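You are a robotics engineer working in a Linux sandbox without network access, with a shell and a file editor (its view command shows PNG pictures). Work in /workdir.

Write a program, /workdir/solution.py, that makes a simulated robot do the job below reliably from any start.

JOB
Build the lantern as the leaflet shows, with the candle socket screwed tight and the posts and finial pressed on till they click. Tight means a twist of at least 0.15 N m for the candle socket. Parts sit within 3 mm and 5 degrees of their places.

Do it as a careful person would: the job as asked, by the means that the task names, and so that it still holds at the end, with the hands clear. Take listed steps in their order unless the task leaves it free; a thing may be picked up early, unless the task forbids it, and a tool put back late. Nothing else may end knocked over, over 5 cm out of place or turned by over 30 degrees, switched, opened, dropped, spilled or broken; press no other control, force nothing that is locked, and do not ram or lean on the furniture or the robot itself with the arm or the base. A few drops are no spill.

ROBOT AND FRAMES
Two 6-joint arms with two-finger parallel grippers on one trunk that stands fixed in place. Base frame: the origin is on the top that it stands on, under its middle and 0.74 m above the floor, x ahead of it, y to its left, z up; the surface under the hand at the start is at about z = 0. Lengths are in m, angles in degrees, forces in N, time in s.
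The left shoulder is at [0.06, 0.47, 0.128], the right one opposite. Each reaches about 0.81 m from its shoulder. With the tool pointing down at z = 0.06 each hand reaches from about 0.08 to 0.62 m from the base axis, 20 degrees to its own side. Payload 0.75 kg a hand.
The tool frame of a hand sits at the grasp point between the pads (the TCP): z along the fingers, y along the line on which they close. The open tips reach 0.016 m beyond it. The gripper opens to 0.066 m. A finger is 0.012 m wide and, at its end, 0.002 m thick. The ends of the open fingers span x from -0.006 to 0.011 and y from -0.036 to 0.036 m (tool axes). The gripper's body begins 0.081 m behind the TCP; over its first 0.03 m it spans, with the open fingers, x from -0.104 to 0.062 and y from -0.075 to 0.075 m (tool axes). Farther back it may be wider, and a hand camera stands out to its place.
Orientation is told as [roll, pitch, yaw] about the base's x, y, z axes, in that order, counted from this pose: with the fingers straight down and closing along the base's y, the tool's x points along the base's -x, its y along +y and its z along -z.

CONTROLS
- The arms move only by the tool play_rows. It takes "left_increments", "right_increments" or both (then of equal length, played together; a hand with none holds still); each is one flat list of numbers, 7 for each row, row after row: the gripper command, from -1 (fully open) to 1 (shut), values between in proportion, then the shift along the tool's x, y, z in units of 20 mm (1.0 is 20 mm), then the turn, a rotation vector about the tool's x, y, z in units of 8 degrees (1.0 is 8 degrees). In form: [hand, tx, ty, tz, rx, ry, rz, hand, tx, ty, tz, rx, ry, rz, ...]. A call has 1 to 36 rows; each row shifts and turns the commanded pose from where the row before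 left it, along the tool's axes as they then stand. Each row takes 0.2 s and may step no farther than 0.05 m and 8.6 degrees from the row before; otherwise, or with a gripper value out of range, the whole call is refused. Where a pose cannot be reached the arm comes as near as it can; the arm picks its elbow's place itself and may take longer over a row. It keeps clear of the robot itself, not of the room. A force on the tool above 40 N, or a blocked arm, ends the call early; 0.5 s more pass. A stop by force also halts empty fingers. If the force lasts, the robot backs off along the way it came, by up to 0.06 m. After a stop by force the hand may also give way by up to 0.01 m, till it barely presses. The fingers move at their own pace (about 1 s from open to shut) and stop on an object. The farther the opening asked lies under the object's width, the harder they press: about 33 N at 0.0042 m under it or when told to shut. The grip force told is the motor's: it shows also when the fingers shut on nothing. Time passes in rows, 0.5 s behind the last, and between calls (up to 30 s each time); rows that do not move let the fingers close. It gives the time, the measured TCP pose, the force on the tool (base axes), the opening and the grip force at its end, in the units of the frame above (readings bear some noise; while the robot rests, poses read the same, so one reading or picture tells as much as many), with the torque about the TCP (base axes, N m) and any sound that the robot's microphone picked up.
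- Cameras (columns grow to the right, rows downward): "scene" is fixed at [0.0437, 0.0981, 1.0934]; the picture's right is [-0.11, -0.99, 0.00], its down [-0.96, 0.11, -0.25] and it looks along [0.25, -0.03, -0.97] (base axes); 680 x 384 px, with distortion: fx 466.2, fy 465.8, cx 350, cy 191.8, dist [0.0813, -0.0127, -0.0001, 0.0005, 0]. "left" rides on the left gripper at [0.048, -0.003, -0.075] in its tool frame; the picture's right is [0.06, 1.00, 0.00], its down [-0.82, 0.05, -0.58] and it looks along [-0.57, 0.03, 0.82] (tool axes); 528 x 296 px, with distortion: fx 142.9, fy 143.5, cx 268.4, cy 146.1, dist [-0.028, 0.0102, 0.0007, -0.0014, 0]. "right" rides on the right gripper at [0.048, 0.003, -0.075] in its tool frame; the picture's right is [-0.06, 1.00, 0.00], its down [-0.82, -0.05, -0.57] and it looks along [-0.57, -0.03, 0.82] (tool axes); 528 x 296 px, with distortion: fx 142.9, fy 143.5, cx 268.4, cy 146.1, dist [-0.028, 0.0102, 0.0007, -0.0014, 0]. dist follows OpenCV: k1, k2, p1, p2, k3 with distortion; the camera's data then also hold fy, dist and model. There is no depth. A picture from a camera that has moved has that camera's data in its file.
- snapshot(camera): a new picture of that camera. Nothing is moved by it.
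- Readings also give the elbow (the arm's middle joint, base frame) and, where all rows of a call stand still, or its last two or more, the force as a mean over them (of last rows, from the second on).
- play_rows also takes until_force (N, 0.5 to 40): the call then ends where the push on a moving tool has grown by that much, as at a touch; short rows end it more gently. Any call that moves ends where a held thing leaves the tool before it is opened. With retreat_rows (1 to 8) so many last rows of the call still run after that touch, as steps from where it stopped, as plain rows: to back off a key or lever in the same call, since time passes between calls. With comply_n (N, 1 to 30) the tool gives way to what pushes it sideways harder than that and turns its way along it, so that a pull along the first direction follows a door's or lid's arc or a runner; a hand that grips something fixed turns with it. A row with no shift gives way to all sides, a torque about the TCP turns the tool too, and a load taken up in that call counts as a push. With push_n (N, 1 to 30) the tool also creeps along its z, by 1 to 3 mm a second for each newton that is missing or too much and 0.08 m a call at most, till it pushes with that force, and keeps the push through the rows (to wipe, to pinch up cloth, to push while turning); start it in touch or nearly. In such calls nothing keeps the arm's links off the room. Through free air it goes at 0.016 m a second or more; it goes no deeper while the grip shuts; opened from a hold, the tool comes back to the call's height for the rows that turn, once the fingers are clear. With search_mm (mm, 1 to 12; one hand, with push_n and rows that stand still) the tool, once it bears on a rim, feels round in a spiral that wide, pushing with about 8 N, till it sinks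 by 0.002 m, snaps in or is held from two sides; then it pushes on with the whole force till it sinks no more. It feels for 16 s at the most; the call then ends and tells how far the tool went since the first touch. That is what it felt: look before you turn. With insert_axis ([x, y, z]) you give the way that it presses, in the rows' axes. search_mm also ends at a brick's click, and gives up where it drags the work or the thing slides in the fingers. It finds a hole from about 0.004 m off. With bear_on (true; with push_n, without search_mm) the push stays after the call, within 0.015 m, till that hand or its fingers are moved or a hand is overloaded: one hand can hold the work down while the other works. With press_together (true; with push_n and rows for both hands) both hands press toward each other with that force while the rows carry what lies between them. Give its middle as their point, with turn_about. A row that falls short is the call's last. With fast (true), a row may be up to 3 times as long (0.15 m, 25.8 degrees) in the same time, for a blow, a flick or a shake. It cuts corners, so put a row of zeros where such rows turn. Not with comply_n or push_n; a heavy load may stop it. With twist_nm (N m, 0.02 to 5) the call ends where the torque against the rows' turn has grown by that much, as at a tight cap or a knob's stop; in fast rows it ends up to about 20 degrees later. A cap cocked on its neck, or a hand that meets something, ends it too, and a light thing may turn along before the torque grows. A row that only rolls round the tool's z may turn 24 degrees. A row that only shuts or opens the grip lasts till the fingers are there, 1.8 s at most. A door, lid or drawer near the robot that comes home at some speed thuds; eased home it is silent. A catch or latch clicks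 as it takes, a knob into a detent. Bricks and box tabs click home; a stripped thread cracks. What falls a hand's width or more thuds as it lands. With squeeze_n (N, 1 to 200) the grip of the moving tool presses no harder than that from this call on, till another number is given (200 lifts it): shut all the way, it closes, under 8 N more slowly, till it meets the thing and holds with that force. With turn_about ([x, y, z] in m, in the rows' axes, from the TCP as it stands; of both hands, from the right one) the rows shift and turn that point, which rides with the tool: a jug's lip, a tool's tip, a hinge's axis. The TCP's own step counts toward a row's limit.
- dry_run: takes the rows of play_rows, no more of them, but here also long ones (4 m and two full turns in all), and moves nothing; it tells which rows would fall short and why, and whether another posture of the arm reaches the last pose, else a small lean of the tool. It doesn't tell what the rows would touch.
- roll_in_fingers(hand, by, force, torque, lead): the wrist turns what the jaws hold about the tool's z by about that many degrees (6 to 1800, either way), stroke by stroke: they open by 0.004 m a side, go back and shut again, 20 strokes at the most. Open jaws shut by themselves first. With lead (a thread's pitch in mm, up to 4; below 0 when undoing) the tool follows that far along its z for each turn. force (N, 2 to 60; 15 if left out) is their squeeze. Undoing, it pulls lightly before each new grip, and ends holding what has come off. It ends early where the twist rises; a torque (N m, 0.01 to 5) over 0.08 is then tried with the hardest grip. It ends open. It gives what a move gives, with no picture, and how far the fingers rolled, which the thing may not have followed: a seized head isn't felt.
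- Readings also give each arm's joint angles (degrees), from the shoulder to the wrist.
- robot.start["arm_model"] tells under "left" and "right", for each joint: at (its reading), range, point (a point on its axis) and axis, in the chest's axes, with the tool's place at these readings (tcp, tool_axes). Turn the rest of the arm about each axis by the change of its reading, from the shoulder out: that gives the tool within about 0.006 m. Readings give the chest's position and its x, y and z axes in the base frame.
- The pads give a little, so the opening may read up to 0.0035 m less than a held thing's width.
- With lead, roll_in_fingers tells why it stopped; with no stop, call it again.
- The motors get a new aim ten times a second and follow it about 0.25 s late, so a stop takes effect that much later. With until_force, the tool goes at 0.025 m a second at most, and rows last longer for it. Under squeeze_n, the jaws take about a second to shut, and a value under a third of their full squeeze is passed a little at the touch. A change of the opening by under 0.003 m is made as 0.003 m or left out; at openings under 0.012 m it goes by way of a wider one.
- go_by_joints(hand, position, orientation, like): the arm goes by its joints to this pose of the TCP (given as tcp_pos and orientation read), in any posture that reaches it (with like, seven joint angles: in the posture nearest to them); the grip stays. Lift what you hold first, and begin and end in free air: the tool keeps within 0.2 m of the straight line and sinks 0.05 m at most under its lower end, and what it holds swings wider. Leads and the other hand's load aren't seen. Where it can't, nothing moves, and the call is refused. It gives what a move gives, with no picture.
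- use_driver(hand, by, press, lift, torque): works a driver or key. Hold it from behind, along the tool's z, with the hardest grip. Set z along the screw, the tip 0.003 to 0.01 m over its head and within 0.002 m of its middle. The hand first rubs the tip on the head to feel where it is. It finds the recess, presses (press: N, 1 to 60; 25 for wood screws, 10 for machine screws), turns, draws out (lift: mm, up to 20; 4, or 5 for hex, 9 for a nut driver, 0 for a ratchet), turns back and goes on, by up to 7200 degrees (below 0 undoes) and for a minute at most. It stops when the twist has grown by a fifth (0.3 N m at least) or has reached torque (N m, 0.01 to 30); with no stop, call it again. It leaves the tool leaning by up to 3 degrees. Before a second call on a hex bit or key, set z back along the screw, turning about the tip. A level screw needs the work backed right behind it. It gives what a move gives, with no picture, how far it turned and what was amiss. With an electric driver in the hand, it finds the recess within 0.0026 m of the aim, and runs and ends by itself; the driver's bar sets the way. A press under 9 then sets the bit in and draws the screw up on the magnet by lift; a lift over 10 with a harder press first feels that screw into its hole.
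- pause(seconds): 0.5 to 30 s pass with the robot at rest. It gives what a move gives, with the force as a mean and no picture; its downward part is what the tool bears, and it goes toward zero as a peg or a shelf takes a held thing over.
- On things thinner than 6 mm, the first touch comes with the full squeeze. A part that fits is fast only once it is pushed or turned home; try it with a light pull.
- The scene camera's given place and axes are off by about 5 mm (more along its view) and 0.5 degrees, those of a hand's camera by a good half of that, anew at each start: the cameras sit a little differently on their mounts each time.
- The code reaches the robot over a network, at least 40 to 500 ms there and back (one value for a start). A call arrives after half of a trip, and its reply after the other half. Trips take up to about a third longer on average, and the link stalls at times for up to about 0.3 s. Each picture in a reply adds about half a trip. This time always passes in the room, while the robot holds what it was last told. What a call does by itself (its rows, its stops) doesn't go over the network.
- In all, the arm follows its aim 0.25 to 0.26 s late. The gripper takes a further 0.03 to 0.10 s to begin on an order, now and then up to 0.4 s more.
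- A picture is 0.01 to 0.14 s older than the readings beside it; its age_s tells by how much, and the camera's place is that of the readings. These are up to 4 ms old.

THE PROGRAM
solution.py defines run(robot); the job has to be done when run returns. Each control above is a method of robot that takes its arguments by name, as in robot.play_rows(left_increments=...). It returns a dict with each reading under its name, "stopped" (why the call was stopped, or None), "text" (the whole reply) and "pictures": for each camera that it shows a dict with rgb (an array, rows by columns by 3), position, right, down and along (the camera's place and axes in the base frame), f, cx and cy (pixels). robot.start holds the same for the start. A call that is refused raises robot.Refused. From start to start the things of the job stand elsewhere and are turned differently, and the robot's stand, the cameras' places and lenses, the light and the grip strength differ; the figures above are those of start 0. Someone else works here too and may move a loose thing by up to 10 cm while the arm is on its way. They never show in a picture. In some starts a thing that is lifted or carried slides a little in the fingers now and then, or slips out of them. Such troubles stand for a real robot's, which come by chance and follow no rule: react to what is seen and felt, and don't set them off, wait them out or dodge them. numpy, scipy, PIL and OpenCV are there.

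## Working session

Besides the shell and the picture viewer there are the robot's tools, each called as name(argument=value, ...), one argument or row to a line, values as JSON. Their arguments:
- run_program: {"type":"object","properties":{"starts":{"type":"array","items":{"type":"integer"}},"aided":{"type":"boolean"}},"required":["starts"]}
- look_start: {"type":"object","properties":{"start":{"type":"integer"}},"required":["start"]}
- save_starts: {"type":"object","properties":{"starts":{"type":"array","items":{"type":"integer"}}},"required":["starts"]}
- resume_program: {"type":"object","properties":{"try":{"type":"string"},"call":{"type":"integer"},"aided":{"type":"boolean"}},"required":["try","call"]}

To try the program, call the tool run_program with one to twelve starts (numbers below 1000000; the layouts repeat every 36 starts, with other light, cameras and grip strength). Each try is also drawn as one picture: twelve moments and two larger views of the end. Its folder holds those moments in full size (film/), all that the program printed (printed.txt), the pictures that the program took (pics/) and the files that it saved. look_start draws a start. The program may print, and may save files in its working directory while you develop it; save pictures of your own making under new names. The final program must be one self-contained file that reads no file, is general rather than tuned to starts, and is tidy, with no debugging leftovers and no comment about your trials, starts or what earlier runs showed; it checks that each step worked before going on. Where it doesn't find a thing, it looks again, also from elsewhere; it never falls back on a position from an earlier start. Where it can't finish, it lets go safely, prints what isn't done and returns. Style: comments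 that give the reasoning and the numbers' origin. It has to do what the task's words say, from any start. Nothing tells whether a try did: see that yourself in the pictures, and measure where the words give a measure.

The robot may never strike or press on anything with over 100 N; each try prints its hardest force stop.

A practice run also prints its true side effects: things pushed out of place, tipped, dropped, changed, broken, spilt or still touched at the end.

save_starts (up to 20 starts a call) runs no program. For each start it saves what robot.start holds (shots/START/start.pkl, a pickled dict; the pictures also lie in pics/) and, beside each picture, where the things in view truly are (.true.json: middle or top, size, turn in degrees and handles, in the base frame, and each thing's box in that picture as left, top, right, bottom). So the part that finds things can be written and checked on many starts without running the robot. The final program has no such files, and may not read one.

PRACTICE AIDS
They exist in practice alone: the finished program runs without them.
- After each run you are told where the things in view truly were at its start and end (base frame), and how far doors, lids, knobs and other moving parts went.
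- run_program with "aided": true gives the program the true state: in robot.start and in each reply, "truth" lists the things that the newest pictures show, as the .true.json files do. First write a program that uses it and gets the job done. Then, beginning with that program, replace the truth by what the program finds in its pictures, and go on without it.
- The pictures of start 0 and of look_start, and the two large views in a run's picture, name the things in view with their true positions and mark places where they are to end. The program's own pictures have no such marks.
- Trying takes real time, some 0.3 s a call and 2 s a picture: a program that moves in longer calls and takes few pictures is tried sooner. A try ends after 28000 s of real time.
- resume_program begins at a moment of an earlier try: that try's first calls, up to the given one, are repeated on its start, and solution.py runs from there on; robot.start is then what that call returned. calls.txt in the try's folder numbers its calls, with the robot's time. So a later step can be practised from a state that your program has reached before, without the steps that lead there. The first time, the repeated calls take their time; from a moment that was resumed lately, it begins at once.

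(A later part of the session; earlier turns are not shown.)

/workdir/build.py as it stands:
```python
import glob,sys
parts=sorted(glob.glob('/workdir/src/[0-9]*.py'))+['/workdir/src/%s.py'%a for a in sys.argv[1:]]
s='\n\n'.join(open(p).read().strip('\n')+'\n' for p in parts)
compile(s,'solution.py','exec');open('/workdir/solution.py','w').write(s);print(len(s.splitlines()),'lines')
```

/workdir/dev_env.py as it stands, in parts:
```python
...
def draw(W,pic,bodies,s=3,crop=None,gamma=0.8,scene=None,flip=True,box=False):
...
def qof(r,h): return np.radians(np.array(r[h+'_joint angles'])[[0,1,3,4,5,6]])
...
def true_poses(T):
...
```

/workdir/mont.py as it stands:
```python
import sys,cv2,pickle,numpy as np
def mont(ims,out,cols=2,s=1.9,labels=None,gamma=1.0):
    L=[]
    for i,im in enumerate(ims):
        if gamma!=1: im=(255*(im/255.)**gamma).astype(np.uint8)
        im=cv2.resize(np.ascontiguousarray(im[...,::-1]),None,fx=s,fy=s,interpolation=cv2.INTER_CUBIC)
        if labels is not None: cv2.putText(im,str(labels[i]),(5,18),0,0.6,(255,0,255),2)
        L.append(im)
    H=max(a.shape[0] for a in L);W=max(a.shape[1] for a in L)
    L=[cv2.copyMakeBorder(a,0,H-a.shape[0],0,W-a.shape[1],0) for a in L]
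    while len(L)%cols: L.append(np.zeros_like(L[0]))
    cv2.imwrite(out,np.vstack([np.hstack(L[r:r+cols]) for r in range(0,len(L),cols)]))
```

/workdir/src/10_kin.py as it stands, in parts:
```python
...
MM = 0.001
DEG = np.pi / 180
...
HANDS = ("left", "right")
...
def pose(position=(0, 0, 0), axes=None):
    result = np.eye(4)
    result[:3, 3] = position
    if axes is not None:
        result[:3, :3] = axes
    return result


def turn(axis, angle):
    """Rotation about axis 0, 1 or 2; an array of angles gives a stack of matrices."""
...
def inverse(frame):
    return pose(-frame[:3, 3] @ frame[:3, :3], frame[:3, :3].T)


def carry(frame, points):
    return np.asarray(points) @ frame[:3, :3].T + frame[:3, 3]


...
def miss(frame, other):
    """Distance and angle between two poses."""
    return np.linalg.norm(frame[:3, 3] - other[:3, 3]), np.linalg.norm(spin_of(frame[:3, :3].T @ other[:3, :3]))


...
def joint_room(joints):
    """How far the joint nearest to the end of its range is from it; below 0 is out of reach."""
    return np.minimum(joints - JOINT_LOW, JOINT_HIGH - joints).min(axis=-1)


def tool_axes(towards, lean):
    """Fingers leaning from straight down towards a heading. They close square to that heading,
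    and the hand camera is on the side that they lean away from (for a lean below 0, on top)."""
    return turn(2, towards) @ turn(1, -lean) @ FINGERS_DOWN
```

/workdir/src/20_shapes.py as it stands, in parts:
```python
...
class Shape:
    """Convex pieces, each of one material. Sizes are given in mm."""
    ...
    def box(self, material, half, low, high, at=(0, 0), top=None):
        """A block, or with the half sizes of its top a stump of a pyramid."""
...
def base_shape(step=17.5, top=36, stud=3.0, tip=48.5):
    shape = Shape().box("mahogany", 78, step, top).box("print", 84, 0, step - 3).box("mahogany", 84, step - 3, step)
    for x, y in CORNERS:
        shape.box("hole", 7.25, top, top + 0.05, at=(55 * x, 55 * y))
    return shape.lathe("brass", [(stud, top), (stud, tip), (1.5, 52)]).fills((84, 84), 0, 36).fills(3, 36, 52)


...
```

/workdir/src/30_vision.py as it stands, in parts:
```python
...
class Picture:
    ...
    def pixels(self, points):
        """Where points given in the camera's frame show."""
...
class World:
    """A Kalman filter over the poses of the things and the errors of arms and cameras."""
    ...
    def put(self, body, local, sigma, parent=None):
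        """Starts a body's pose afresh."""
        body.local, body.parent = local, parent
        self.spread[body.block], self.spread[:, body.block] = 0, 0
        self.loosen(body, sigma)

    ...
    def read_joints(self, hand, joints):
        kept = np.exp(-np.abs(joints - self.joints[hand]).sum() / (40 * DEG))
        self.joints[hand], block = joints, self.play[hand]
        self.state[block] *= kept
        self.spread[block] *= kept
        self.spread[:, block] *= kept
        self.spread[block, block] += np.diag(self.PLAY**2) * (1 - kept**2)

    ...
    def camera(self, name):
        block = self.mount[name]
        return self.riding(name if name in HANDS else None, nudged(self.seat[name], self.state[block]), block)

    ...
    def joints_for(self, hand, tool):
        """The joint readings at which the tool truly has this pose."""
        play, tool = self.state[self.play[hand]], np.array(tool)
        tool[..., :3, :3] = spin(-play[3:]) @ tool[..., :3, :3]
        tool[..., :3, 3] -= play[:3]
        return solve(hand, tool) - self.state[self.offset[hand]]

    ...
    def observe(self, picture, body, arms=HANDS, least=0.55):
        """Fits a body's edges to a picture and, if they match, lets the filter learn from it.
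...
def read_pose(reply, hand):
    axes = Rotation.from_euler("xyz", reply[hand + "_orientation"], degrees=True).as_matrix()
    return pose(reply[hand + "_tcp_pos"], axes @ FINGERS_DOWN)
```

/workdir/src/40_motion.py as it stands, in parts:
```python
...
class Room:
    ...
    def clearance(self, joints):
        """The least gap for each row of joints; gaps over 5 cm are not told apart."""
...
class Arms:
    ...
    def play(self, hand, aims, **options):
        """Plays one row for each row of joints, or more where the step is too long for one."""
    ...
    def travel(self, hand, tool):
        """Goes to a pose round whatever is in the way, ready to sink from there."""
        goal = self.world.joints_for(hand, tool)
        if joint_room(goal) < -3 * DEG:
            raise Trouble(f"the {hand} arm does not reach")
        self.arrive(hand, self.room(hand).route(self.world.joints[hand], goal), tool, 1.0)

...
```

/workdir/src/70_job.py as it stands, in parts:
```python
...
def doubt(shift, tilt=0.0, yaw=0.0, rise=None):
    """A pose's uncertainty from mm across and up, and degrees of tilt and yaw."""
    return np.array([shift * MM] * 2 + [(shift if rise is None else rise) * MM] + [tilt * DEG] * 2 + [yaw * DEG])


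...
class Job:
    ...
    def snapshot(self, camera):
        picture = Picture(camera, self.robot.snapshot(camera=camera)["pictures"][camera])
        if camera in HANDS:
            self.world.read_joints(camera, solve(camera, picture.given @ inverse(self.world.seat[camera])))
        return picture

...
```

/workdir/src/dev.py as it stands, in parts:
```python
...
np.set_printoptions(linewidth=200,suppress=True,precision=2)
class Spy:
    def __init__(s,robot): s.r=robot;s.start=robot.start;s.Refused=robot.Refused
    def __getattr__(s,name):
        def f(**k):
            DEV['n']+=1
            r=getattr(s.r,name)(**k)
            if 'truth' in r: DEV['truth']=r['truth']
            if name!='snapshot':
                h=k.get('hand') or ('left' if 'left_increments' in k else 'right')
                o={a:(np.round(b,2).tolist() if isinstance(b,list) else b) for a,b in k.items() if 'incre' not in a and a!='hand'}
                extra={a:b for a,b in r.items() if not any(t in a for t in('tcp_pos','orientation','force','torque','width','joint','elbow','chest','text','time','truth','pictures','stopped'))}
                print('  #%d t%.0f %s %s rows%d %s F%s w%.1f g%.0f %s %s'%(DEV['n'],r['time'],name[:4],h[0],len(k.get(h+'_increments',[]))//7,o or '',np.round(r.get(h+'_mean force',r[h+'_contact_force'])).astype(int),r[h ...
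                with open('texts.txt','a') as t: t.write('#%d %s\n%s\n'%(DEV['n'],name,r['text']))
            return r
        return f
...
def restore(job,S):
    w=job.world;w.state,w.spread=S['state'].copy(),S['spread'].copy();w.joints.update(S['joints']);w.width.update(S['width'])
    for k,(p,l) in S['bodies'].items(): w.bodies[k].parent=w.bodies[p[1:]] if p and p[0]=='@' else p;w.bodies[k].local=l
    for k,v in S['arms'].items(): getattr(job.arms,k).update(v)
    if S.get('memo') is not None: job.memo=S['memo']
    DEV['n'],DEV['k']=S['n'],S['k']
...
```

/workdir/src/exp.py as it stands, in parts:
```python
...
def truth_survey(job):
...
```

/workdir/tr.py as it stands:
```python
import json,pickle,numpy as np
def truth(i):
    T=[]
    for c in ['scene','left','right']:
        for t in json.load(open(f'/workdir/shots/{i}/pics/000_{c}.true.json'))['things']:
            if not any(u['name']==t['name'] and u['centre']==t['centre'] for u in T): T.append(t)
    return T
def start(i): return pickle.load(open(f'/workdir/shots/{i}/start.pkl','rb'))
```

View /workdir/runs/011_start9/film.png

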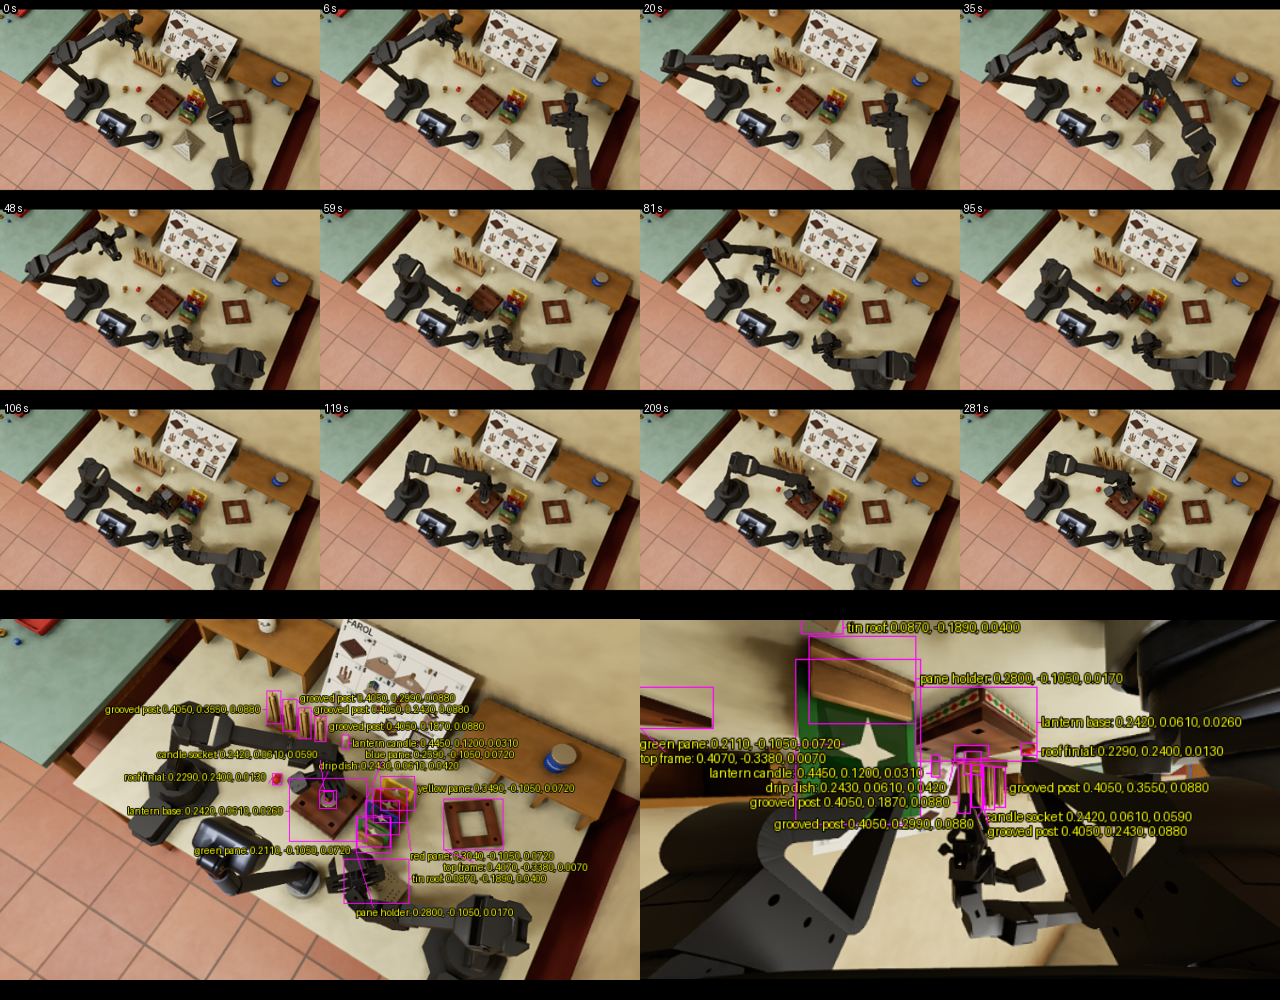

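```bash
cd /workdir && cat > lk.py <<'E'
# python3 lk.py RUN n1,n2,... body1,body2 [box] [after]
from dev_env import *
exec(open('src/dev.py').read())
def load(run,n,after=False):
    class R:
        start=pickle.load(open(run+'/start.pkl','rb'));Refused=Exception
    job=Job(R);cam,data,S,T=pickle.load(open(run+'/looks/%03d.pkl'%n,'rb'))
    if after and os.path.exists(run+'/looks/%03d_after.pkl'%n): S=pickle.load(open(run+'/looks/%03d_after.pkl'%n,'rb'))
    restore(job,S);return job,Picture(cam,data),T
def rundir(x): return sorted(_g.glob('runs/%s*'%x))[0]
import glob as _g
if __name__=='__main__':
    run=rundir(sys.argv[1]);ims=[];ns=[int(x) for x in sys.argv[2].split(',')];box=int(sys.argv[4]) if len(sys.argv)>4 else 0
    for n in ns:
        job,pic,T=load(run,n,not(len(sys.argv)>5 and sys.argv[5]=='b'));w=job.world
        B=[w.bodies[b] for b in sys.argv[3].split(',') if b in w.bodies]
        s=max(1,min(6,(1800//min(len(ns),3))//box)) if box else (3 if len(ns)==1 else 2)
        im=draw(w,pic,B,s=s,box=False,flip=False)
        if box:
            b=B[-1];c=pic.pixels(carry(inverse(w.camera(pic.camera)[0])@w.pose(b),np.vstack(b.shape.corners).mean(0)))
            x0,y0=np.clip(c-box/2,0,pic.size-box).astype(int);im=im[y0*s:(y0+box)*s,x0*s:(x0+box)*s]
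        ims.append(im[::-1,::-1] if pic.camera!='scene' else im)
    mont(ims,'v/a.png',cols=min(len(ns),3) if box else 1 if len(ns)<3 else 2,s=1 if box or len(ns)<3 else 0.85,labels=ns)
E
python3 - <<'E'
import pickle
for n in (20,22,31,38,39,40,41,42,43):
    T=pickle.load(open('/workdir/runs/011_start9/looks/%03d.pkl'%n,'rb'))[3]
    for t in T:
        if t['name'] in('candle socket','lantern base','drip dish') : print(n,{k:v for k,v in t.items() if k not in('box','boxes')} if n==43 else (t['name'],t['centre'],t['foot_top_z'],t['yaw'],t.get('tilt')))
E
grep -A5 -E '^#(77|80|83) ' runs/011_start9/texts.txt | cut -c1-80; python3 lk.py 011 17,35,37,41 base,dish,socket 200
```

```text
20 ('lantern base', [0.245, 0.059, 0.026], [0.0, 0.052], -98.0, 0)
20 ('drip dish', [0.245, 0.059, 0.047], [0.039, 0.055], 67.0, 3)
20 ('candle socket', [0.186, 0.309, 0.015], [0.0, 0.029], -165.0, 90)
22 ('lantern base', [0.245, 0.059, 0.026], [0.0, 0.052], -98.0, 0)
22 ('drip dish', [0.245, 0.059, 0.042], [0.036, 0.048], 67.0, 0)
22 ('candle socket', [0.186, 0.309, 0.015], [0.0, 0.029], -165.0, 90)
31 ('lantern base', [0.245, 0.059, 0.026], [0.0, 0.052], -98.0, 0)
31 ('drip dish', [0.245, 0.059, 0.042], [0.036, 0.048], 67.0, 0)
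31 ('candle socket', [0.237, 0.004, 0.056], [0.036, 0.075], 178.0, 0)
38 ('lantern base', [0.245, 0.059, 0.026], [0.0, 0.052], -98.0, 0)
38 ('drip dish', [0.245, 0.059, 0.042], [0.036, 0.048], 67.0, 0)
38 ('candle socket', [0.245, 0.059, 0.06], [0.041, 0.08], 180.0, 0)
39 ('lantern base', [0.245, 0.059, 0.026], [0.0, 0.052], -98.0, 0)
39 ('drip dish', [0.245, 0.059, 0.042], [0.036, 0.048], 67.0, 0)
39 ('candle socket', [0.245, 0.059, 0.06], [0.041, 0.08], 180.0, 0)
40 ('lantern base', [0.242, 0.062, 0.026], [0.0, 0.052], -98.0, 0)
40 ('drip dish', [0.243, 0.063, 0.042], [0.036, 0.048], 67.0, 0)
40 ('candle socket', [0.242, 0.062, 0.06], [0.041, 0.08], -180.0, 0)
41 ('lantern base', [0.243, 0.061, 0.026], [0.0, 0.052], -97.0, 0)
41 ('drip dish', [0.243, 0.061, 0.042], [0.036, 0.048], 68.0, 0)
41 ('candle socket', [0.243, 0.061, 0.059], [0.04, 0.079], 107.0, 0)
42 ('lantern base', [0.242, 0.061, 0.026], [0.0, 0.052], -97.0, 0)
42 ('drip dish', [0.243, 0.061, 0.042], [0.036, 0.048], 68.0, 0)
42 ('candle socket', [0.242, 0.061, 0.059], [0.039, 0.078], -150.0, 0)
43 {'name': 'lantern base', 'centre': [0.242, 0.061, 0.026], 'size': [0.168, 0.168, 0.052], 'yaw': -97.0, 'tilt': 0, 'foot_top_z': [0.0, 0.052]}
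43 {'name': 'drip dish', 'centre': [0.243, 0.061, 0.042], 'size': [0.056, 0.056, 0.012], 'yaw': 68.0, 'tilt': 0, 'foot_top_z': [0.036, 0.048]}
43 {'name': 'candle socket', 'centre': [0.242, 0.061, 0.059], 'size': [0.029, 0.029, 0.039], 'yaw': -150.0, 'tilt': 0, 'foot_top_z': [0.039, 0.078]}
#77 play_rows
time: 121.4
left_tcp_pos: [0.2443, 0.061, 0.095]
left_orientation: [-2.5, 0.8, -67.3]
left_contact_force: [-0.1, 1.0, 1.3]
left_ft_torque: [0.0, -0.07, 0.03]
--
#80 play_rows
time: 124.2
left_tcp_pos: [0.245, 0.0602, 0.0783]
left_orientation: [-2.4, 0.9, -66.8]
left_contact_force: [-0.5, 0.5, 11.6]
left_ft_torque: [0.34, 0.18, -0.04]
--
#83 play_rows
time: 141.4
left_tcp_pos: [0.2427, 0.0639, 0.078]
left_orientation: [-2.4, 1.4, -66.4]
left_contact_force: [-9.1, 17.8, 11.1]
left_mean force: [-0.84, 1.91, 8.46]
```

View /workdir/v/a.png

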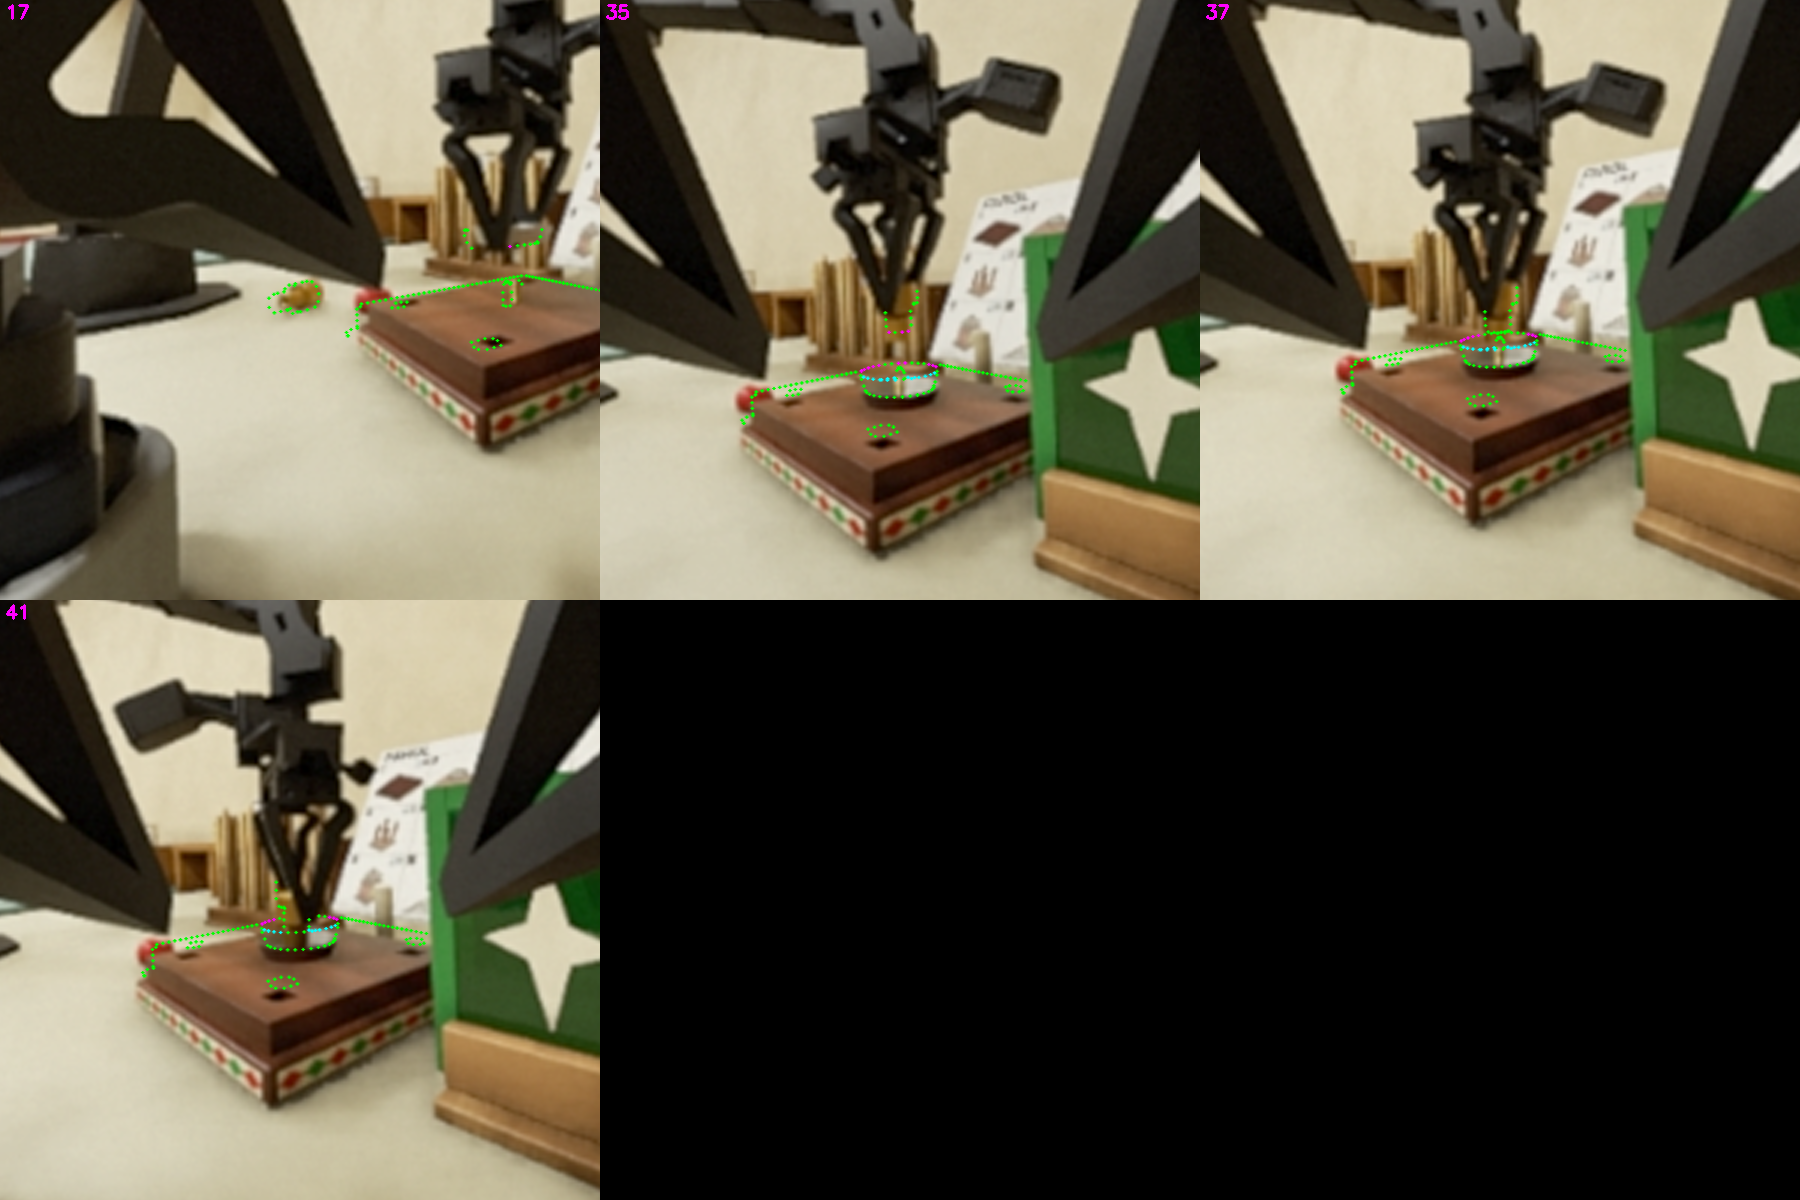

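```bash
cd /workdir && cat cal2.py | head -70; python3 - <<'E'
from dev_env import *
L,T=pickle.load(open('runs/005_start9/log.pkl','rb'))
Q=np.array([qof(l[2],l[1]) for l in L])/DEG;print(Q.min(0),Q.max(0));print(sorted(set(int(np.arccos(-read_pose(l[2],l[1])[2,2])/DEG/5)*5 for l in L)))
E
```

```text
from geo0 import *
import pickle
D=pickle.load(open('cal1.pkl','rb'))
def jac(h,q):
    p,R,_,_=fk(h,q);J=np.zeros((6,6))
    for k in range(6):
        p2,R2,_,_=fk(h,q+1e-6*np.eye(6)[k]);J[:3,k]=(p2-p)/1e-6;J[3:,k]=Rot.from_matrix(R2@R.T).as_rotvec()/1e-6
    return J
def grav(h,q):
    def U(q):
        p,R,e,w=fk(h,q);return 0.8*e[2]*0.6+0.7*(e[2]+w[2])/2+0.9*(w+0.08*R[:,2])[2]
    return np.array([(U(q+1e-6*np.eye(6)[k])-U(q))/1e-6 for k in range(6)])*9.81
for mode in('q','q+mount','q+mount+sag','q+mount+sag+fric','const+mount'):
 print(mode)
 for run in('005_start9','005_start30'):
  for h in SIDE:
    A=[];Y=[];C=[]
    for d in D:
        if not(d[0]==run and d[1]==h and d[4]['good']>0.8): continue
        r=d[2];p=np.array(r[h+'_tcp_pos']);R=rpy2R(r[h+'_orientation']);q=ik(h,p,R);J=jac(h,q);qc=ik(h,*d[3])
        F=[J*0.05,np.eye(6)[:,:3]*0.003] if mode[0]=='q' else [np.diag([0.01]*3+[0.05]*3)]
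        if 'mount' in mode: F.append(np.vstack([R*0.003,np.zeros((3,3))]))
        if 'sag' in mode: F.append(J*grav(h,q)*0.01)
        if 'fric' in mode: F.append(J*(qc-q)*1.0)
        A.append(np.hstack(F));Y.append(d[4]['x']);C.append(d[4]['cov']*2+np.diag([0.0004]*3+[0.002]*3)**2)
    w=np.ones(len(A))
    for it in range(5):
        H=np.eye(A[0].shape[1])+sum(k*a.T@np.linalg.inv(c)@a for a,c,k in zip(A,C,w));x=np.linalg.solve(H,sum(k*a.T@np.linalg.inv(c)@y for a,c,y,k in zip(A,C,Y,w)))
        E=np.array([y-a@x for a,y in zip(A,Y)]);chi=np.array([e@np.linalg.inv(c)@e for e,c in zip(E,C)]);w=1/(1+chi/20)
    print(run[4:],h,len(A),'chi %.1f'%np.median(chi),np.round(1.48*np.median(np.abs(E),0)*np.r_[[1e3]*3,[57.3]*3],2),'dq',np.round(x[:6]*0.05*57.3,1),np.round(x[6:12]*3,1),np.round(x[12:],1))
[  25.9  -34.5   35.7  -33.4   35.5 -172.3] [ 91.7  36.3 126.6  42.7 104.2 146.2]
[0, 5, 10, 15, 20, 25, 30, 35, 40]
```

```bash
cd /workdir && python3 - <<'E'
s=open('src/20_shapes.py').read()
s=s.replace('''    shape = Shape().box("mahogany", 78, step, top).box("print", 84, 0, step - 3).box("mahogany", 84, step - 3, step)
''','''    shape = Shape().box("mahogany", 78, step, top).box("mahogany", 84, 0, step)
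    shape.box("print", (84.05, 78), 3, step - 3).box("print", (78, 84.05), 3, step - 3)
''')
open('src/20_shapes.py','w').write(s)
E
cat > src/wide.py <<'E'
def run(robot):
    robot=Spy(robot);job=Job(robot);pickle.dump(dict(robot.start),open('start.pkl','wb'))
    truth_survey(job);w=job.world;a=job.arms;rng=np.random.default_rng(1)
    for h,az in(('left',-1),('right',1)):
        room=a.room(h);P=[]
        while len(P)<55:
            point=w.pose(job.base)[:3,3]+(0,0,0.04)+rng.normal(size=3)*(0.03,0.03,0.02)
            rise=rng.uniform(5,85)*DEG;tw=rng.uniform(0,2*np.pi)
            axes=tool_axes(tw,68*DEG-rise)@turn(2,rng.normal()*25*DEG);sight=axes@turn(1,-22*DEG)[:,2]
            T=pose(point-rng.uniform(0.17,0.3)*sight-axes@w.seat[h][:3,3],axes);q=w.joints_for(h,T)
            if joint_room(q)>0 and room.clearance(q)[0]>0.035: P.append((q,T))
        while P:
            i=int(np.argmin([np.abs(q-w.joints[h]).max() for q,T in P]));q,T=P.pop(i)
            try: a.travel(h,T)
            except Trouble as e: print(e);continue
            job.snapshot(h)
        a.travel(h,pose((0.25,-az*0.35,0.3),tool_axes(az*0.5,0.3)))
    print('\n'*60)
E
python3 build.py dev exp wide
```

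```text
1428 lines
```

run_program(
  starts=[9,22],
  aided=true,
)

```text
start 9: the program ran to its end; ended at 326 s after 246 calls; force stops 0; side effects: none; picture: runs/012_start9/film.png
truly, at the start (base frame, m): lantern base middle [0.245, 0.059, 0.026], turned -98.0 degrees; drip dish middle [0.095, 0.099, 0.006], turned 51.0 degrees; lantern candle middle [0.445, 0.12, 0.031], turned -107.0 degrees; blue pane middle [0.259, -0.105, 0.072], turned -90.0 degrees; yellow pane middle [0.349, -0.105, 0.072], turned -90.0 degrees; red pane middle [0.304, -0.105, 0.072], turned -90.0 degrees; green pane middle [0.211, -0.105, 0.072], turned -90.0 degrees; top frame middle [0.407, -0.338, 0.007], turned 36.0 degrees; tin roof middle [0.087, -0.189, 0.04], turned 171.0 degrees; candle socket middle [0.186, 0.309, 0.015], turned -165.0 degrees; grooved post middle [0.405, 0.355, 0.088], turned -90.0 degrees; grooved post middle [0.405, 0.299, 0.088], turned -90.0 degrees; grooved post middle [0.405, 0.243, 0.088], turned -90.0 degrees; grooved post middle [0.405, 0.187, 0.088], turned -90.0 degrees; roof finial middle [0.229, 0.24, 0.013], turned 12.0 degrees; pane holder middle [0.28, -0.105, 0.017], turned -90.0 degrees
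truly, at the end (base frame, m): lantern base middle [0.236, 0.117, 0.026], turned -97.0 degrees; drip dish middle [0.095, 0.099, 0.006], turned 51.0 degrees; lantern candle middle [0.445, 0.12, 0.031], turned -107.0 degrees; blue pane middle [0.259, -0.105, 0.072], turned -90.0 degrees; yellow pane middle [0.349, -0.105, 0.072], turned -90.0 degrees; red pane middle [0.304, -0.105, 0.072], turned -90.0 degrees; green pane middle [0.211, -0.105, 0.072], turned -90.0 degrees; top frame middle [0.407, -0.338, 0.007], turned 36.0 degrees; tin roof middle [0.087, -0.189, 0.04], turned 171.0 degrees; candle socket middle [0.186, 0.309, 0.015], turned -165.0 degrees; grooved post middle [0.405, 0.355, 0.088], turned -90.0 degrees; grooved post middle [0.405, 0.299, 0.088], turned -90.0 degrees; grooved post middle [0.405, 0.243, 0.088], turned -90.0 degrees; grooved post middle [0.405, 0.187, 0.088], turned -90.0 degrees; roof finial middle [0.229, 0.24, 0.013], turned 12.0 degrees; post holder middle [0.405, 0.271, 0.012], turned -90.0 degrees
208 t264 play r rows7  F[1 1 3] w66.0 g0  
     travel err [-0.7275 -1.3696 -1.2487] mm [-0.3865 -0.1783 -0.0988] deg
  #210 t266 play r rows6  F[0 0 2] w66.0 g0  
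     travel err [ 1.1723 -0.6065 -0.1539] mm [-0.0587 -0.0782 -0.0186] deg
  #212 t268 play r rows5  F[-1 -3  2] w66.0 g0  
     travel err [-0.9705  0.3279 -0.7227] mm [-0.1145  0.1371  0.0773] deg
  #214 t270 play r rows7  F[0 0 2] w66.0 g0  
     travel err [-0.6031  1.8711  0.8852] mm [-0.0176 -0.2203  0.1069] deg
  #216 t272 play r rows7  F[-1 -1  2] w66.0 g0  
     travel err [ 0.5961 -0.1461 -0.2216] mm [ 0.3071  0.1663 -0.211 ] deg
  #218 t275 play r rows10  F[1 2 3] w66.0 g0  
     travel err [ 1.4557 -0.6455  0.0899] mm [-0.0122 -0.2224 -0.1437] deg
  #220 t278 play r rows12  F[0 0 3] w66.0 g0  
     travel err [-0.0645  0.2121  0.5704] mm [-0.0217 -0.1572  0.2662] deg
  #222 t280 play r rows8  F[1 1 4] w66.0 g0  
     travel err [-1.3778  0.0866  1.0392] mm [ 0.0557  0.05   -0.1612] deg
  #224 t282 play r rows7  F[0 1 4] w66.0 g0  
     travel err [ 1.2205 -0.8433 -1.4201] mm [ 0.167  -0.1736 -0.2229] deg
  #226 t286 play r rows13  F[1 1 1] w66.0 g0  
     travel err [-3.2911  1.7258 -0.9195] mm [-0.3602  0.5716  0.4107] deg
  #228 t288 play r rows8  F[ 3 17  2] w66.0 g0  
     travel err [ 1.9297  1.3668 -2.5704] mm [-0.0913 -0.5721 -0.0651] deg
  #230 t290 play r rows10  F[ 0 -3 -1] w66.0 g0  
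     travel err [-0.645  -0.9709  1.4257] mm [-0.0761  0.3569 -0.023 ] deg
  #232 t294 play r rows14  F[2 2 4] w66.0 g0  
     travel err [ 0.8271 -0.6874 -0.785 ] mm [0.1468 0.159  0.0831] deg
  #234 t301 play r rows31  F[ 0 -2  1] w66.0 g0  
     travel err [-0.8709 -1.3124  0.6439] mm [ 0.1182 -0.1367  0.1216] deg
  #236 t307 play r rows28  F[1 1 3] w66.0 g0  
     travel err [1.1346 1.966  0.059 ] mm [-0.2598  0.0386 -0.231 ] deg
  #238 t309 play r rows7  F[ 4 11  2] w66.0 g0  
     travel err [-1.5698  0.5518 -1.5032] mm [ 0.2585  0.183  -0.0474] deg
  #240 t311 play r rows7  F[ 4 12  4] w66.0 g0  
     travel err [-0.7252 -0.1423  0.483 ] mm [-0.2781 -0.1376  0.1012] deg
  #242 t314 play r rows11  F[1 1 4] w66.0 g0  
     travel err [ 1.6242 -2.0871 -0.6228] mm [0.3868 0.3235 0.0131] deg
  #244 t319 play r rows20  F[ 3 15  5] w66.0 g0  
     travel err [-1.6657  2.297  -0.433 ] mm [-0.4924 -0.3922 -0.0225] deg
  #246 t326 play r rows32  F[2 3 5] w66.0 g0  
     travel err [-0.907  -3.5976 -2.3832] mm [1.4877 0.1756 0.0192] deg

start 22: the program ran to its end; ended at 384 s after 243 calls; force stops 0; side effects: none; picture: runs/012_start22/film.png
truly, at the start (base frame, m): lantern base middle [0.172, 0.175, 0.026], turned 38.0 degrees; drip dish middle [0.428, 0.084, 0.006], turned 49.0 degrees; lantern candle middle [0.24, 0.444, 0.031], turned 82.0 degrees; blue pane middle [0.306, -0.063, 0.072], turned -97.0 degrees; yellow pane middle [0.395, -0.074, 0.072], turned -97.0 degrees; red pane middle [0.35, -0.069, 0.072], turned -97.0 degrees; green pane middle [0.258, -0.057, 0.072], turned -97.0 degrees; top frame middle [0.376, -0.403, 0.007], turned 22.0 degrees; tin roof middle [0.055, -0.199, 0.04], turned 2.0 degrees; candle socket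 middle [0.186, -0.089, 0.015], turned -57.0 degrees; grooved post middle [0.355, 0.332, 0.088], turned -88.0 degrees; grooved post middle [0.358, 0.276, 0.088], turned -88.0 degrees; grooved post middle [0.36, 0.22, 0.088], turned -88.0 degrees; grooved post middle [0.362, 0.164, 0.088], turned -88.0 degrees; roof finial middle [0.287, 0.377, 0.013], turned -169.0 degrees; pane holder middle [0.327, -0.066, 0.017], turned -97.0 degrees
truly, at the end (base frame, m): lantern base middle [0.172, 0.175, 0.026], turned 38.0 degrees; drip dish middle [0.428, 0.084, 0.006], turned 49.0 degrees; lantern candle middle [0.24, 0.444, 0.031], turned 82.0 degrees; blue pane middle [0.306, -0.063, 0.072], turned -97.0 degrees; yellow pane middle [0.395, -0.074, 0.072], turned -97.0 degrees; red pane middle [0.35, -0.069, 0.072], turned -97.0 degrees; green pane middle [0.258, -0.057, 0.072], turned -97.0 degrees; top frame middle [0.376, -0.403, 0.007], turned 22.0 degrees; tin roof middle [0.055, -0.199, 0.04], turned 2.0 degrees; candle socket middle [0.186, -0.089, 0.015], turned -57.0 degrees; grooved post middle [0.355, 0.332, 0.088], turned -88.0 degrees; grooved post middle [0.358, 0.276, 0.088], turned -88.0 degrees; grooved post middle [0.36, 0.22, 0.088], turned -88.0 degrees; grooved post middle [0.362, 0.164, 0.088], turned -88.0 degrees; roof finial middle [0.287, 0.377, 0.013], turned -169.0 degrees; post holder middle [0.359, 0.248, 0.012], turned -88.0 degrees
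[ 0.244  -0.1412  0.0104] mm [0.2539 0.1527 0.0179] deg
  #206 t320 play r rows7  F[-2 -1  2] w65.9 g0  
     travel err [0.02   0.4315 0.5971] mm [ 0.1441 -0.1832 -0.0113] deg
  #208 t322 play r rows7  F[-1 -1  3] w65.9 g0  
     travel err [-0.8407 -0.0596 -0.4147] mm [-0.1983  0.2013  0.1572] deg
  #210 t325 play r rows7  F[1 2 3] w65.9 g0  
     travel err [ 2.4293 -0.4676 -1.0348] mm [ 0.2856  0.0352 -0.2451] deg
  #212 t327 play r rows7  F[-6 -9 -2] w65.9 g0  
     travel err [-2.7627 -1.0164 -3.2714] mm [-0.5458  0.4431  0.3083] deg
  #214 t330 play r rows7  F[0 1 3] w65.9 g0  
     travel err [-1.406   0.2423  2.6791] mm [ 0.474  -0.1162 -0.0578] deg
  #216 t332 play r rows6  F[3 7 3] w65.9 g0  
     travel err [ 2.3918 -0.0824  1.4191] mm [ 0.1026 -0.2621 -0.319 ] deg
  #218 t336 play r rows11  F[ 3  5 -1] w65.9 g0  
     travel err [-0.2995 -0.8586 -0.4644] mm [0.1323 0.3511 0.038 ] deg
  #220 t339 play r rows10  F[-1 -2  2] w65.9 g0  
     travel err [ 0.5279  0.5348 -2.4094] mm [-0.546  -0.2873  0.1934] deg
  #222 t341 play r rows7  F[0 2 4] w65.9 g0  
     travel err [-0.4271 -0.2642  2.7448] mm [ 0.4836 -0.0507 -0.0969] deg
  #224 t344 play r rows9  F[ 0 -2  1] w65.9 g0  
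     travel err [ 0.967  -0.6916 -1.4361] mm [-0.1965 -0.2583 -0.0231] deg
  #226 t347 play r rows8  F[ 1 -3  3] w65.9 g0  
     travel err [-0.6441  0.5173  0.5567] mm [-0.1124 -0.117  -0.1962] deg
  #228 t350 play r rows11  F[-2  1  4] w65.9 g0  
     travel err [-0.9233  1.176  -0.4199] mm [-0.1322  0.5425 -0.0189] deg
  #230 t354 play r rows15  F[-2  0  2] w65.9 g0  
     travel err [ 1.8121 -0.3684  0.5283] mm [ 0.321  -0.137  -0.2579] deg
  #232 t357 play r rows9  F[-1 -1  3] w65.9 g0  
     travel err [-1.0641  0.3377 -0.9464] mm [-0.0159 -0.0784  0.055 ] deg
  #234 t361 play r rows15  F[ 0 -1  1] w65.9 g0  
     travel err [ 0.7834 -0.413   1.9735] mm [ 0.1571  0.0643 -0.0846] deg
  #236 t365 play r rows14  F[0 1 2] w65.9 g0  
     travel err [-0.2936  0.2083 -0.0087] mm [0.2453 0.0971 0.127 ] deg
  #238 t374 play r rows36  F[-1 -5 -2] w65.9 g0  
  #239 t375 play r rows4  F[0 1 3] w65.9 g0  
     travel err [ 0.9198 -0.052  -2.7921] mm [-0.3241 -0.4291  0.2431] deg
  #241 t378 play r rows8  F[-1  0  3] w65.9 g0  
     travel err [-2.1995  0.0388  0.9046] mm [-0.0416  0.257   0.1675] deg
  #243 t384 play r rows24  F[2 3 4] w65.9 g0  
     travel err [-2.4043 -3.1893 -1.3195] mm [ 1.2815  0.435  -0.4823] deg
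```

```bash
cd /workdir
python3 - <<'E'
s=open('/workdir/src/dev.py').read()
s=s.replace("class Spy:","""import builtins
def print(*a,**k):
    k.pop('flush',None)
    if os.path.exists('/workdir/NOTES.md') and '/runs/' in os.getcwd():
        with open('log.txt','a') as f: builtins.print(*a,file=f,**k)
    else: builtins.print(*a,**k)
class Spy:""")
open('/workdir/src/dev.py','w').write(s)
E
cat > cal3.py <<'E'
from lk import *
run=rundir(sys.argv[1]);N=len([f for f in os.listdir(run+'/looks') if 'after' not in f])
job,pic,T=load(run,14);w=job.world
World.PLAY=np.array([2.5*MM]*3+[0.9*DEG]*3)
B=[job.base,job.frame,job.holder,job.roof,job.rack,*job.panes.values(),job.finial,job.socket,job.dish,job.candle]
out=[];last=None
for n in range(14,N+1):
    cam,data,S,T=pickle.load(open(run+'/looks/%03d.pkl'%n,'rb'));pic=Picture(cam,data)
    tb=true_poses(T).get('base')
    if tb is not None and miss(tb,w.pose(job.base))[0]>.01: print('moved at',n);w.put(job.base,tb,doubt(.5,.05,.5,.1))
    for h in HANDS:
        w.joints[h]=S['joints'][h]+(5 if h==cam else 0);w.read_joints(h,S['joints'][h]);w.width[h]=S['width'][h]
    r=[w.observe(pic,b,least=0.65) for b in B];r[0]=w.observe(pic,job.base,least=0.65) if (r[0] or 0)<.65 else r[0]
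    F,sl=w.camera(cam);out.append((cam,S['joints'][cam],F,sl@w.spread@sl.T,r,pic.given,w.seat[cam],n))
    print(n,cam[0],(S['joints'][cam]/DEG).round().astype(int),' '.join('-' if x is None else '%d'%(x*10) for x in r),(w.state[w.play[cam]]/np.r_[[MM]*3,[DEG]*3]).round(1)) if n%6==0 else 0
pickle.dump(out,open(run+'/cal3.pkl','wb'))
E
(python3 cal3.py 012_start9 > f1.txt &  python3 cal3.py 012_start22 > f2.txt; wait); cat f1.txt f2.txt
```

```text
Traceback (most recent call last):
  File "/workdir/cal3.py", line 13, in <module>
    r=[w.observe(pic,b,least=0.65) for b in B];r[0]=w.observe(pic,job.base,least=0.65) if (r[0] or 0)<.65 else r[0]
       ~~~~~~~~~^^^^^^^^^^^^^^^^^^
  File "/workdir/src/30_vision.py", line 312, in observe
    camera, frame, slopes = view()
                            ~~~~^^
  File "/workdir/src/30_vision.py", line 306, in view
    camera, own = self.camera(picture.camera), self.locate(body)
                                               ~~~~~~~~~~~^^^^^^
  File "/workdir/src/30_vision.py", line 219, in locate
    return self.riding(thing.parent, thing.local, thing.block)
           ~~~~~~~~~~~^^^^^^^^^^^^^^^^^^^^^^^^^^^^^^^^^^^^^^^^
  File "/workdir/src/30_vision.py", line 223, in riding
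    frame = carrier @ local
            ~~~~~~~~^~~~~~~
ValueError: matmul: Input operand 1 does not have enough dimensions (has 0, gufunc core with signature (n?,k),(k,m?)->(n?,m?) requires 1)
Traceback (most recent call last):
  File "/workdir/cal3.py", line 13, in <module>
    r=[w.observe(pic,b,least=0.65) for b in B];r[0]=w.observe(pic,job.base,least=0.65) if (r[0] or 0)<.65 else r[0]
       ~~~~~~~~~^^^^^^^^^^^^^^^^^^
  File "/workdir/src/30_vision.py", line 312, in observe
    camera, frame, slopes = view()
                            ~~~~^^
  File "/workdir/src/30_vision.py", line 306, in view
    camera, own = self.camera(picture.camera), self.locate(body)
                                               ~~~~~~~~~~~^^^^^^
  File "/workdir/src/30_vision.py", line 219, in locate
    return self.riding(thing.parent, thing.local, thing.block)
           ~~~~~~~~~~~^^^^^^^^^^^^^^^^^^^^^^^^^^^^^^^^^^^^^^^^
  File "/workdir/src/30_vision.py", line 223, in riding
    frame = carrier @ local
            ~~~~~~~~^~~~~~~
ValueError: matmul: Input operand 1 does not have enough dimensions (has 0, gufunc core with signature (n?,k),(k,m?)->(n?,m?) requires 1)
```

```bash
cd /workdir && sed -i 's/^out=\[\];last=None/B=[b for b in B if b.local is not None];out=[]/' cal3.py && (python3 cal3.py 012_start9 > f1.txt &  python3 cal3.py 012_start22 > f2.txt; wait); cat f1.txt f2.txt
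```

```text
18 l [67  2 98  0 75 26] 9 - 9 9 - - 9 5 8 - 7 - [-0.4 -0.7 -0.4  0.1 -0.   0.1]
24 l [72 12 92  0 76 52] 8 - 8 9 - - - 5 7 3 7 8 [-0.  -0.4 -1.3 -0.   0.   0. ]
moved at 25
moved at 26
30 l [ 63  20  82  14  73 114] 9 - - 8 9 10 9 5 6 - 5 - [ 0.6 -0.6 -1.1 -0.  -0.3  0.1]
36 l [ 76  29  63 -10  89 117] 9 9 - 9 9 9 8 6 - - 5 8 [-0.  -1.7 -0.7  0.1 -0.3 -0. ]
42 l [ 84  -8 122 -24  42  74] 8 - 9 8 9 9 8 7 8 - - - [-0.1 -0.8 -0.8  0.2 -0.   0.2]
48 l [ 67  19  75  -5  99 -28] 8 8 10 7 8 8 8 7 8 - 7 8 [ 0.3 -0.5 -1.   0.1  0.2  0.1]
54 l [  46   28   54   16  106 -103] 8 9 8 7 7 - 8 4 9 7 7 - [ 0.9 -0.6 -0.2  0.2 -0.  -0.1]
60 l [ 46  15  65  14  95 -80] 7 - 9 7 7 7 7 0 8 - 7 - [ 0.4 -0.6  1.5  0.1 -0.3 -0. ]
66 l [ 62 -31 145  18  23 -25] 8 8 9 7 9 9 8 8 - - 7 7 [-0.7 -0.2  0.3  0.1 -0.1  0.2]
72 r [ 69  -5 103  -6  65   7] 8 10 - 7 8 8 8 7 - - 7 8 [-1.3 -0.6  0.9  0.   0.   0.2]
78 r [ 81   4  81 -10  81  37] 9 9 - 8 10 10 8 8 - - 6 7 [-2.2  0.5  2.1  0.2 -0.1  0.1]
84 r [69 29 56  3 92 -4] 9 - - 6 - 9 9 8 8 8 6 - [ 0.   0.2 -0.1 -0.   0.3 -0.1]
90 r [ 68  19  65  -3  93 -15] 8 - - 5 10 10 10 10 8 8 5 - [ 0.2 -0.3  0.3 -0.   0.2  0.2]
96 r [ 62  31  55   5  94 -53] 8 - 9 5 9 9 8 8 7 6 8 9 [ 0.3 -1.3 -1.5  0.2 -0.  -0. ]
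102 r [ 49  22  82  25  64 -53] 7 - - 2 - 8 9 3 3 6 5 - [ 0.1 -1.  -1.7  0.2 -0.3  0.3]
108 r [ 72  16  85  -1  67 -30] 8 - - 7 8 10 10 - 10 10 - 8 [-1.1  0.2 -0.2  0.2 -0.   0.1]
114 r [68 31 59  2 74 66] 9 - - 7 8 9 9 - 7 7 - 8 [ 1.5  0.  -0.9  0.1  0.1  0. ]
120 r [  69   27   62   -9   88 -108] 8 0 - 4 8 9 6 6 - - 6 - [-0.1 -0.3  0.1 -0.2 -0.3  0.2]
18 l [ 80 -22 134  -3  57  51] 8 - - 8 9 8 9 9 10 - 9 - [ 0.2  0.6 -1.8 -0.1  0.   0.1]
24 l [ 66 -14 118  13  67  98] 9 - - 9 8 7 - - 10 - - - [ 0.2  0.6 -1.  -0.2 -0.1  0.1]
30 l [ 66 -20 122   7  62 135] 8 - - - - - - - 9 - 8 7 [-0.   1.  -0.9 -0.2 -0.2  0.1]
36 l [115   4 120 -37  81 124] 5 - - 9 - - - - 9 9 10 8 [-1.1  1.9 -3.3  0.1 -0.2 -0.1]
42 l [ 69   7 102   5  78  43] 9 - - 8 - 9 8 7 7 - 9 6 [ 1.1  0.5 -1.3 -0.2  0.1  0.1]
48 l [  56    0   97   11   83 -104] 8 9 10 7 9 9 8 - - - - - [ 1.   0.1  0.6  0.2 -0.2  0.1]
54 l [  69   29   81   -3  100 -159] 7 - - - - - - - 6 - - - [ 1.2  0.3 -1.7  0.1  0.   0.1]
60 l [ 77  -8 114  -6  77 -72] 8 - - 9 9 10 - - - - - - [-0.3  0.  -1.5  0.1 -0.1  0.2]
66 r [71 10 93 21 53  8] 7 - - 8 8 - - - 7 - - 3 [-1.  -0.9  3.6  1.3 -0.  -0.1]
72 r [72 27 71 10 65  7] 7 - - 7 9 - - - 7 - 6 4 [-1.8 -0.7  3.9  0.6  0.2  0.1]
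78 r [78 30 62  5 76 -5] 7 - - - - - - - 6 - 6 4 [ 0.  -0.3  4.2  0.4  0.7  0.5]
84 r [74 19 84 -1 58 -8] 8 - - 7 6 3 - - 6 - 6 4 [-0.5 -2.   3.5  0.2  0.6  0.1]
90 r [ 67  26  75  20  56 -49] 6 - - - - - - - - - - 5 [1.1 0.4 2.4 0.4 0.1 0.1]
96 r [ 76  30  62  12  78 -19] 6 - - - - - - - - - 6 4 [-0.8 -0.7  2.7  0.6  0.6  0.3]
102 r [ 76  24  74  10  60 -53] 6 - - - - - - - 5 - - - [0.2 0.8 2.  0.3 0.3 0.1]
108 r [  63   30   59   24   73 -103] 7 - - - 0 - - - 5 8 - 5 [1.7 0.2 1.6 0.6 0.4 0.3]
114 r [ 78  27  89 -16  18 -27] 7 - - - - - - - 6 - - 6 [ 1.2  0.2  0.8 -0.2 -0.1 -0.2]
120 r [ 73  18 106  70  30 -96] 6 - - - - - - - 6 - - 7 [-1.  -0.4  2.   0.  -0.9 -0.3]
```

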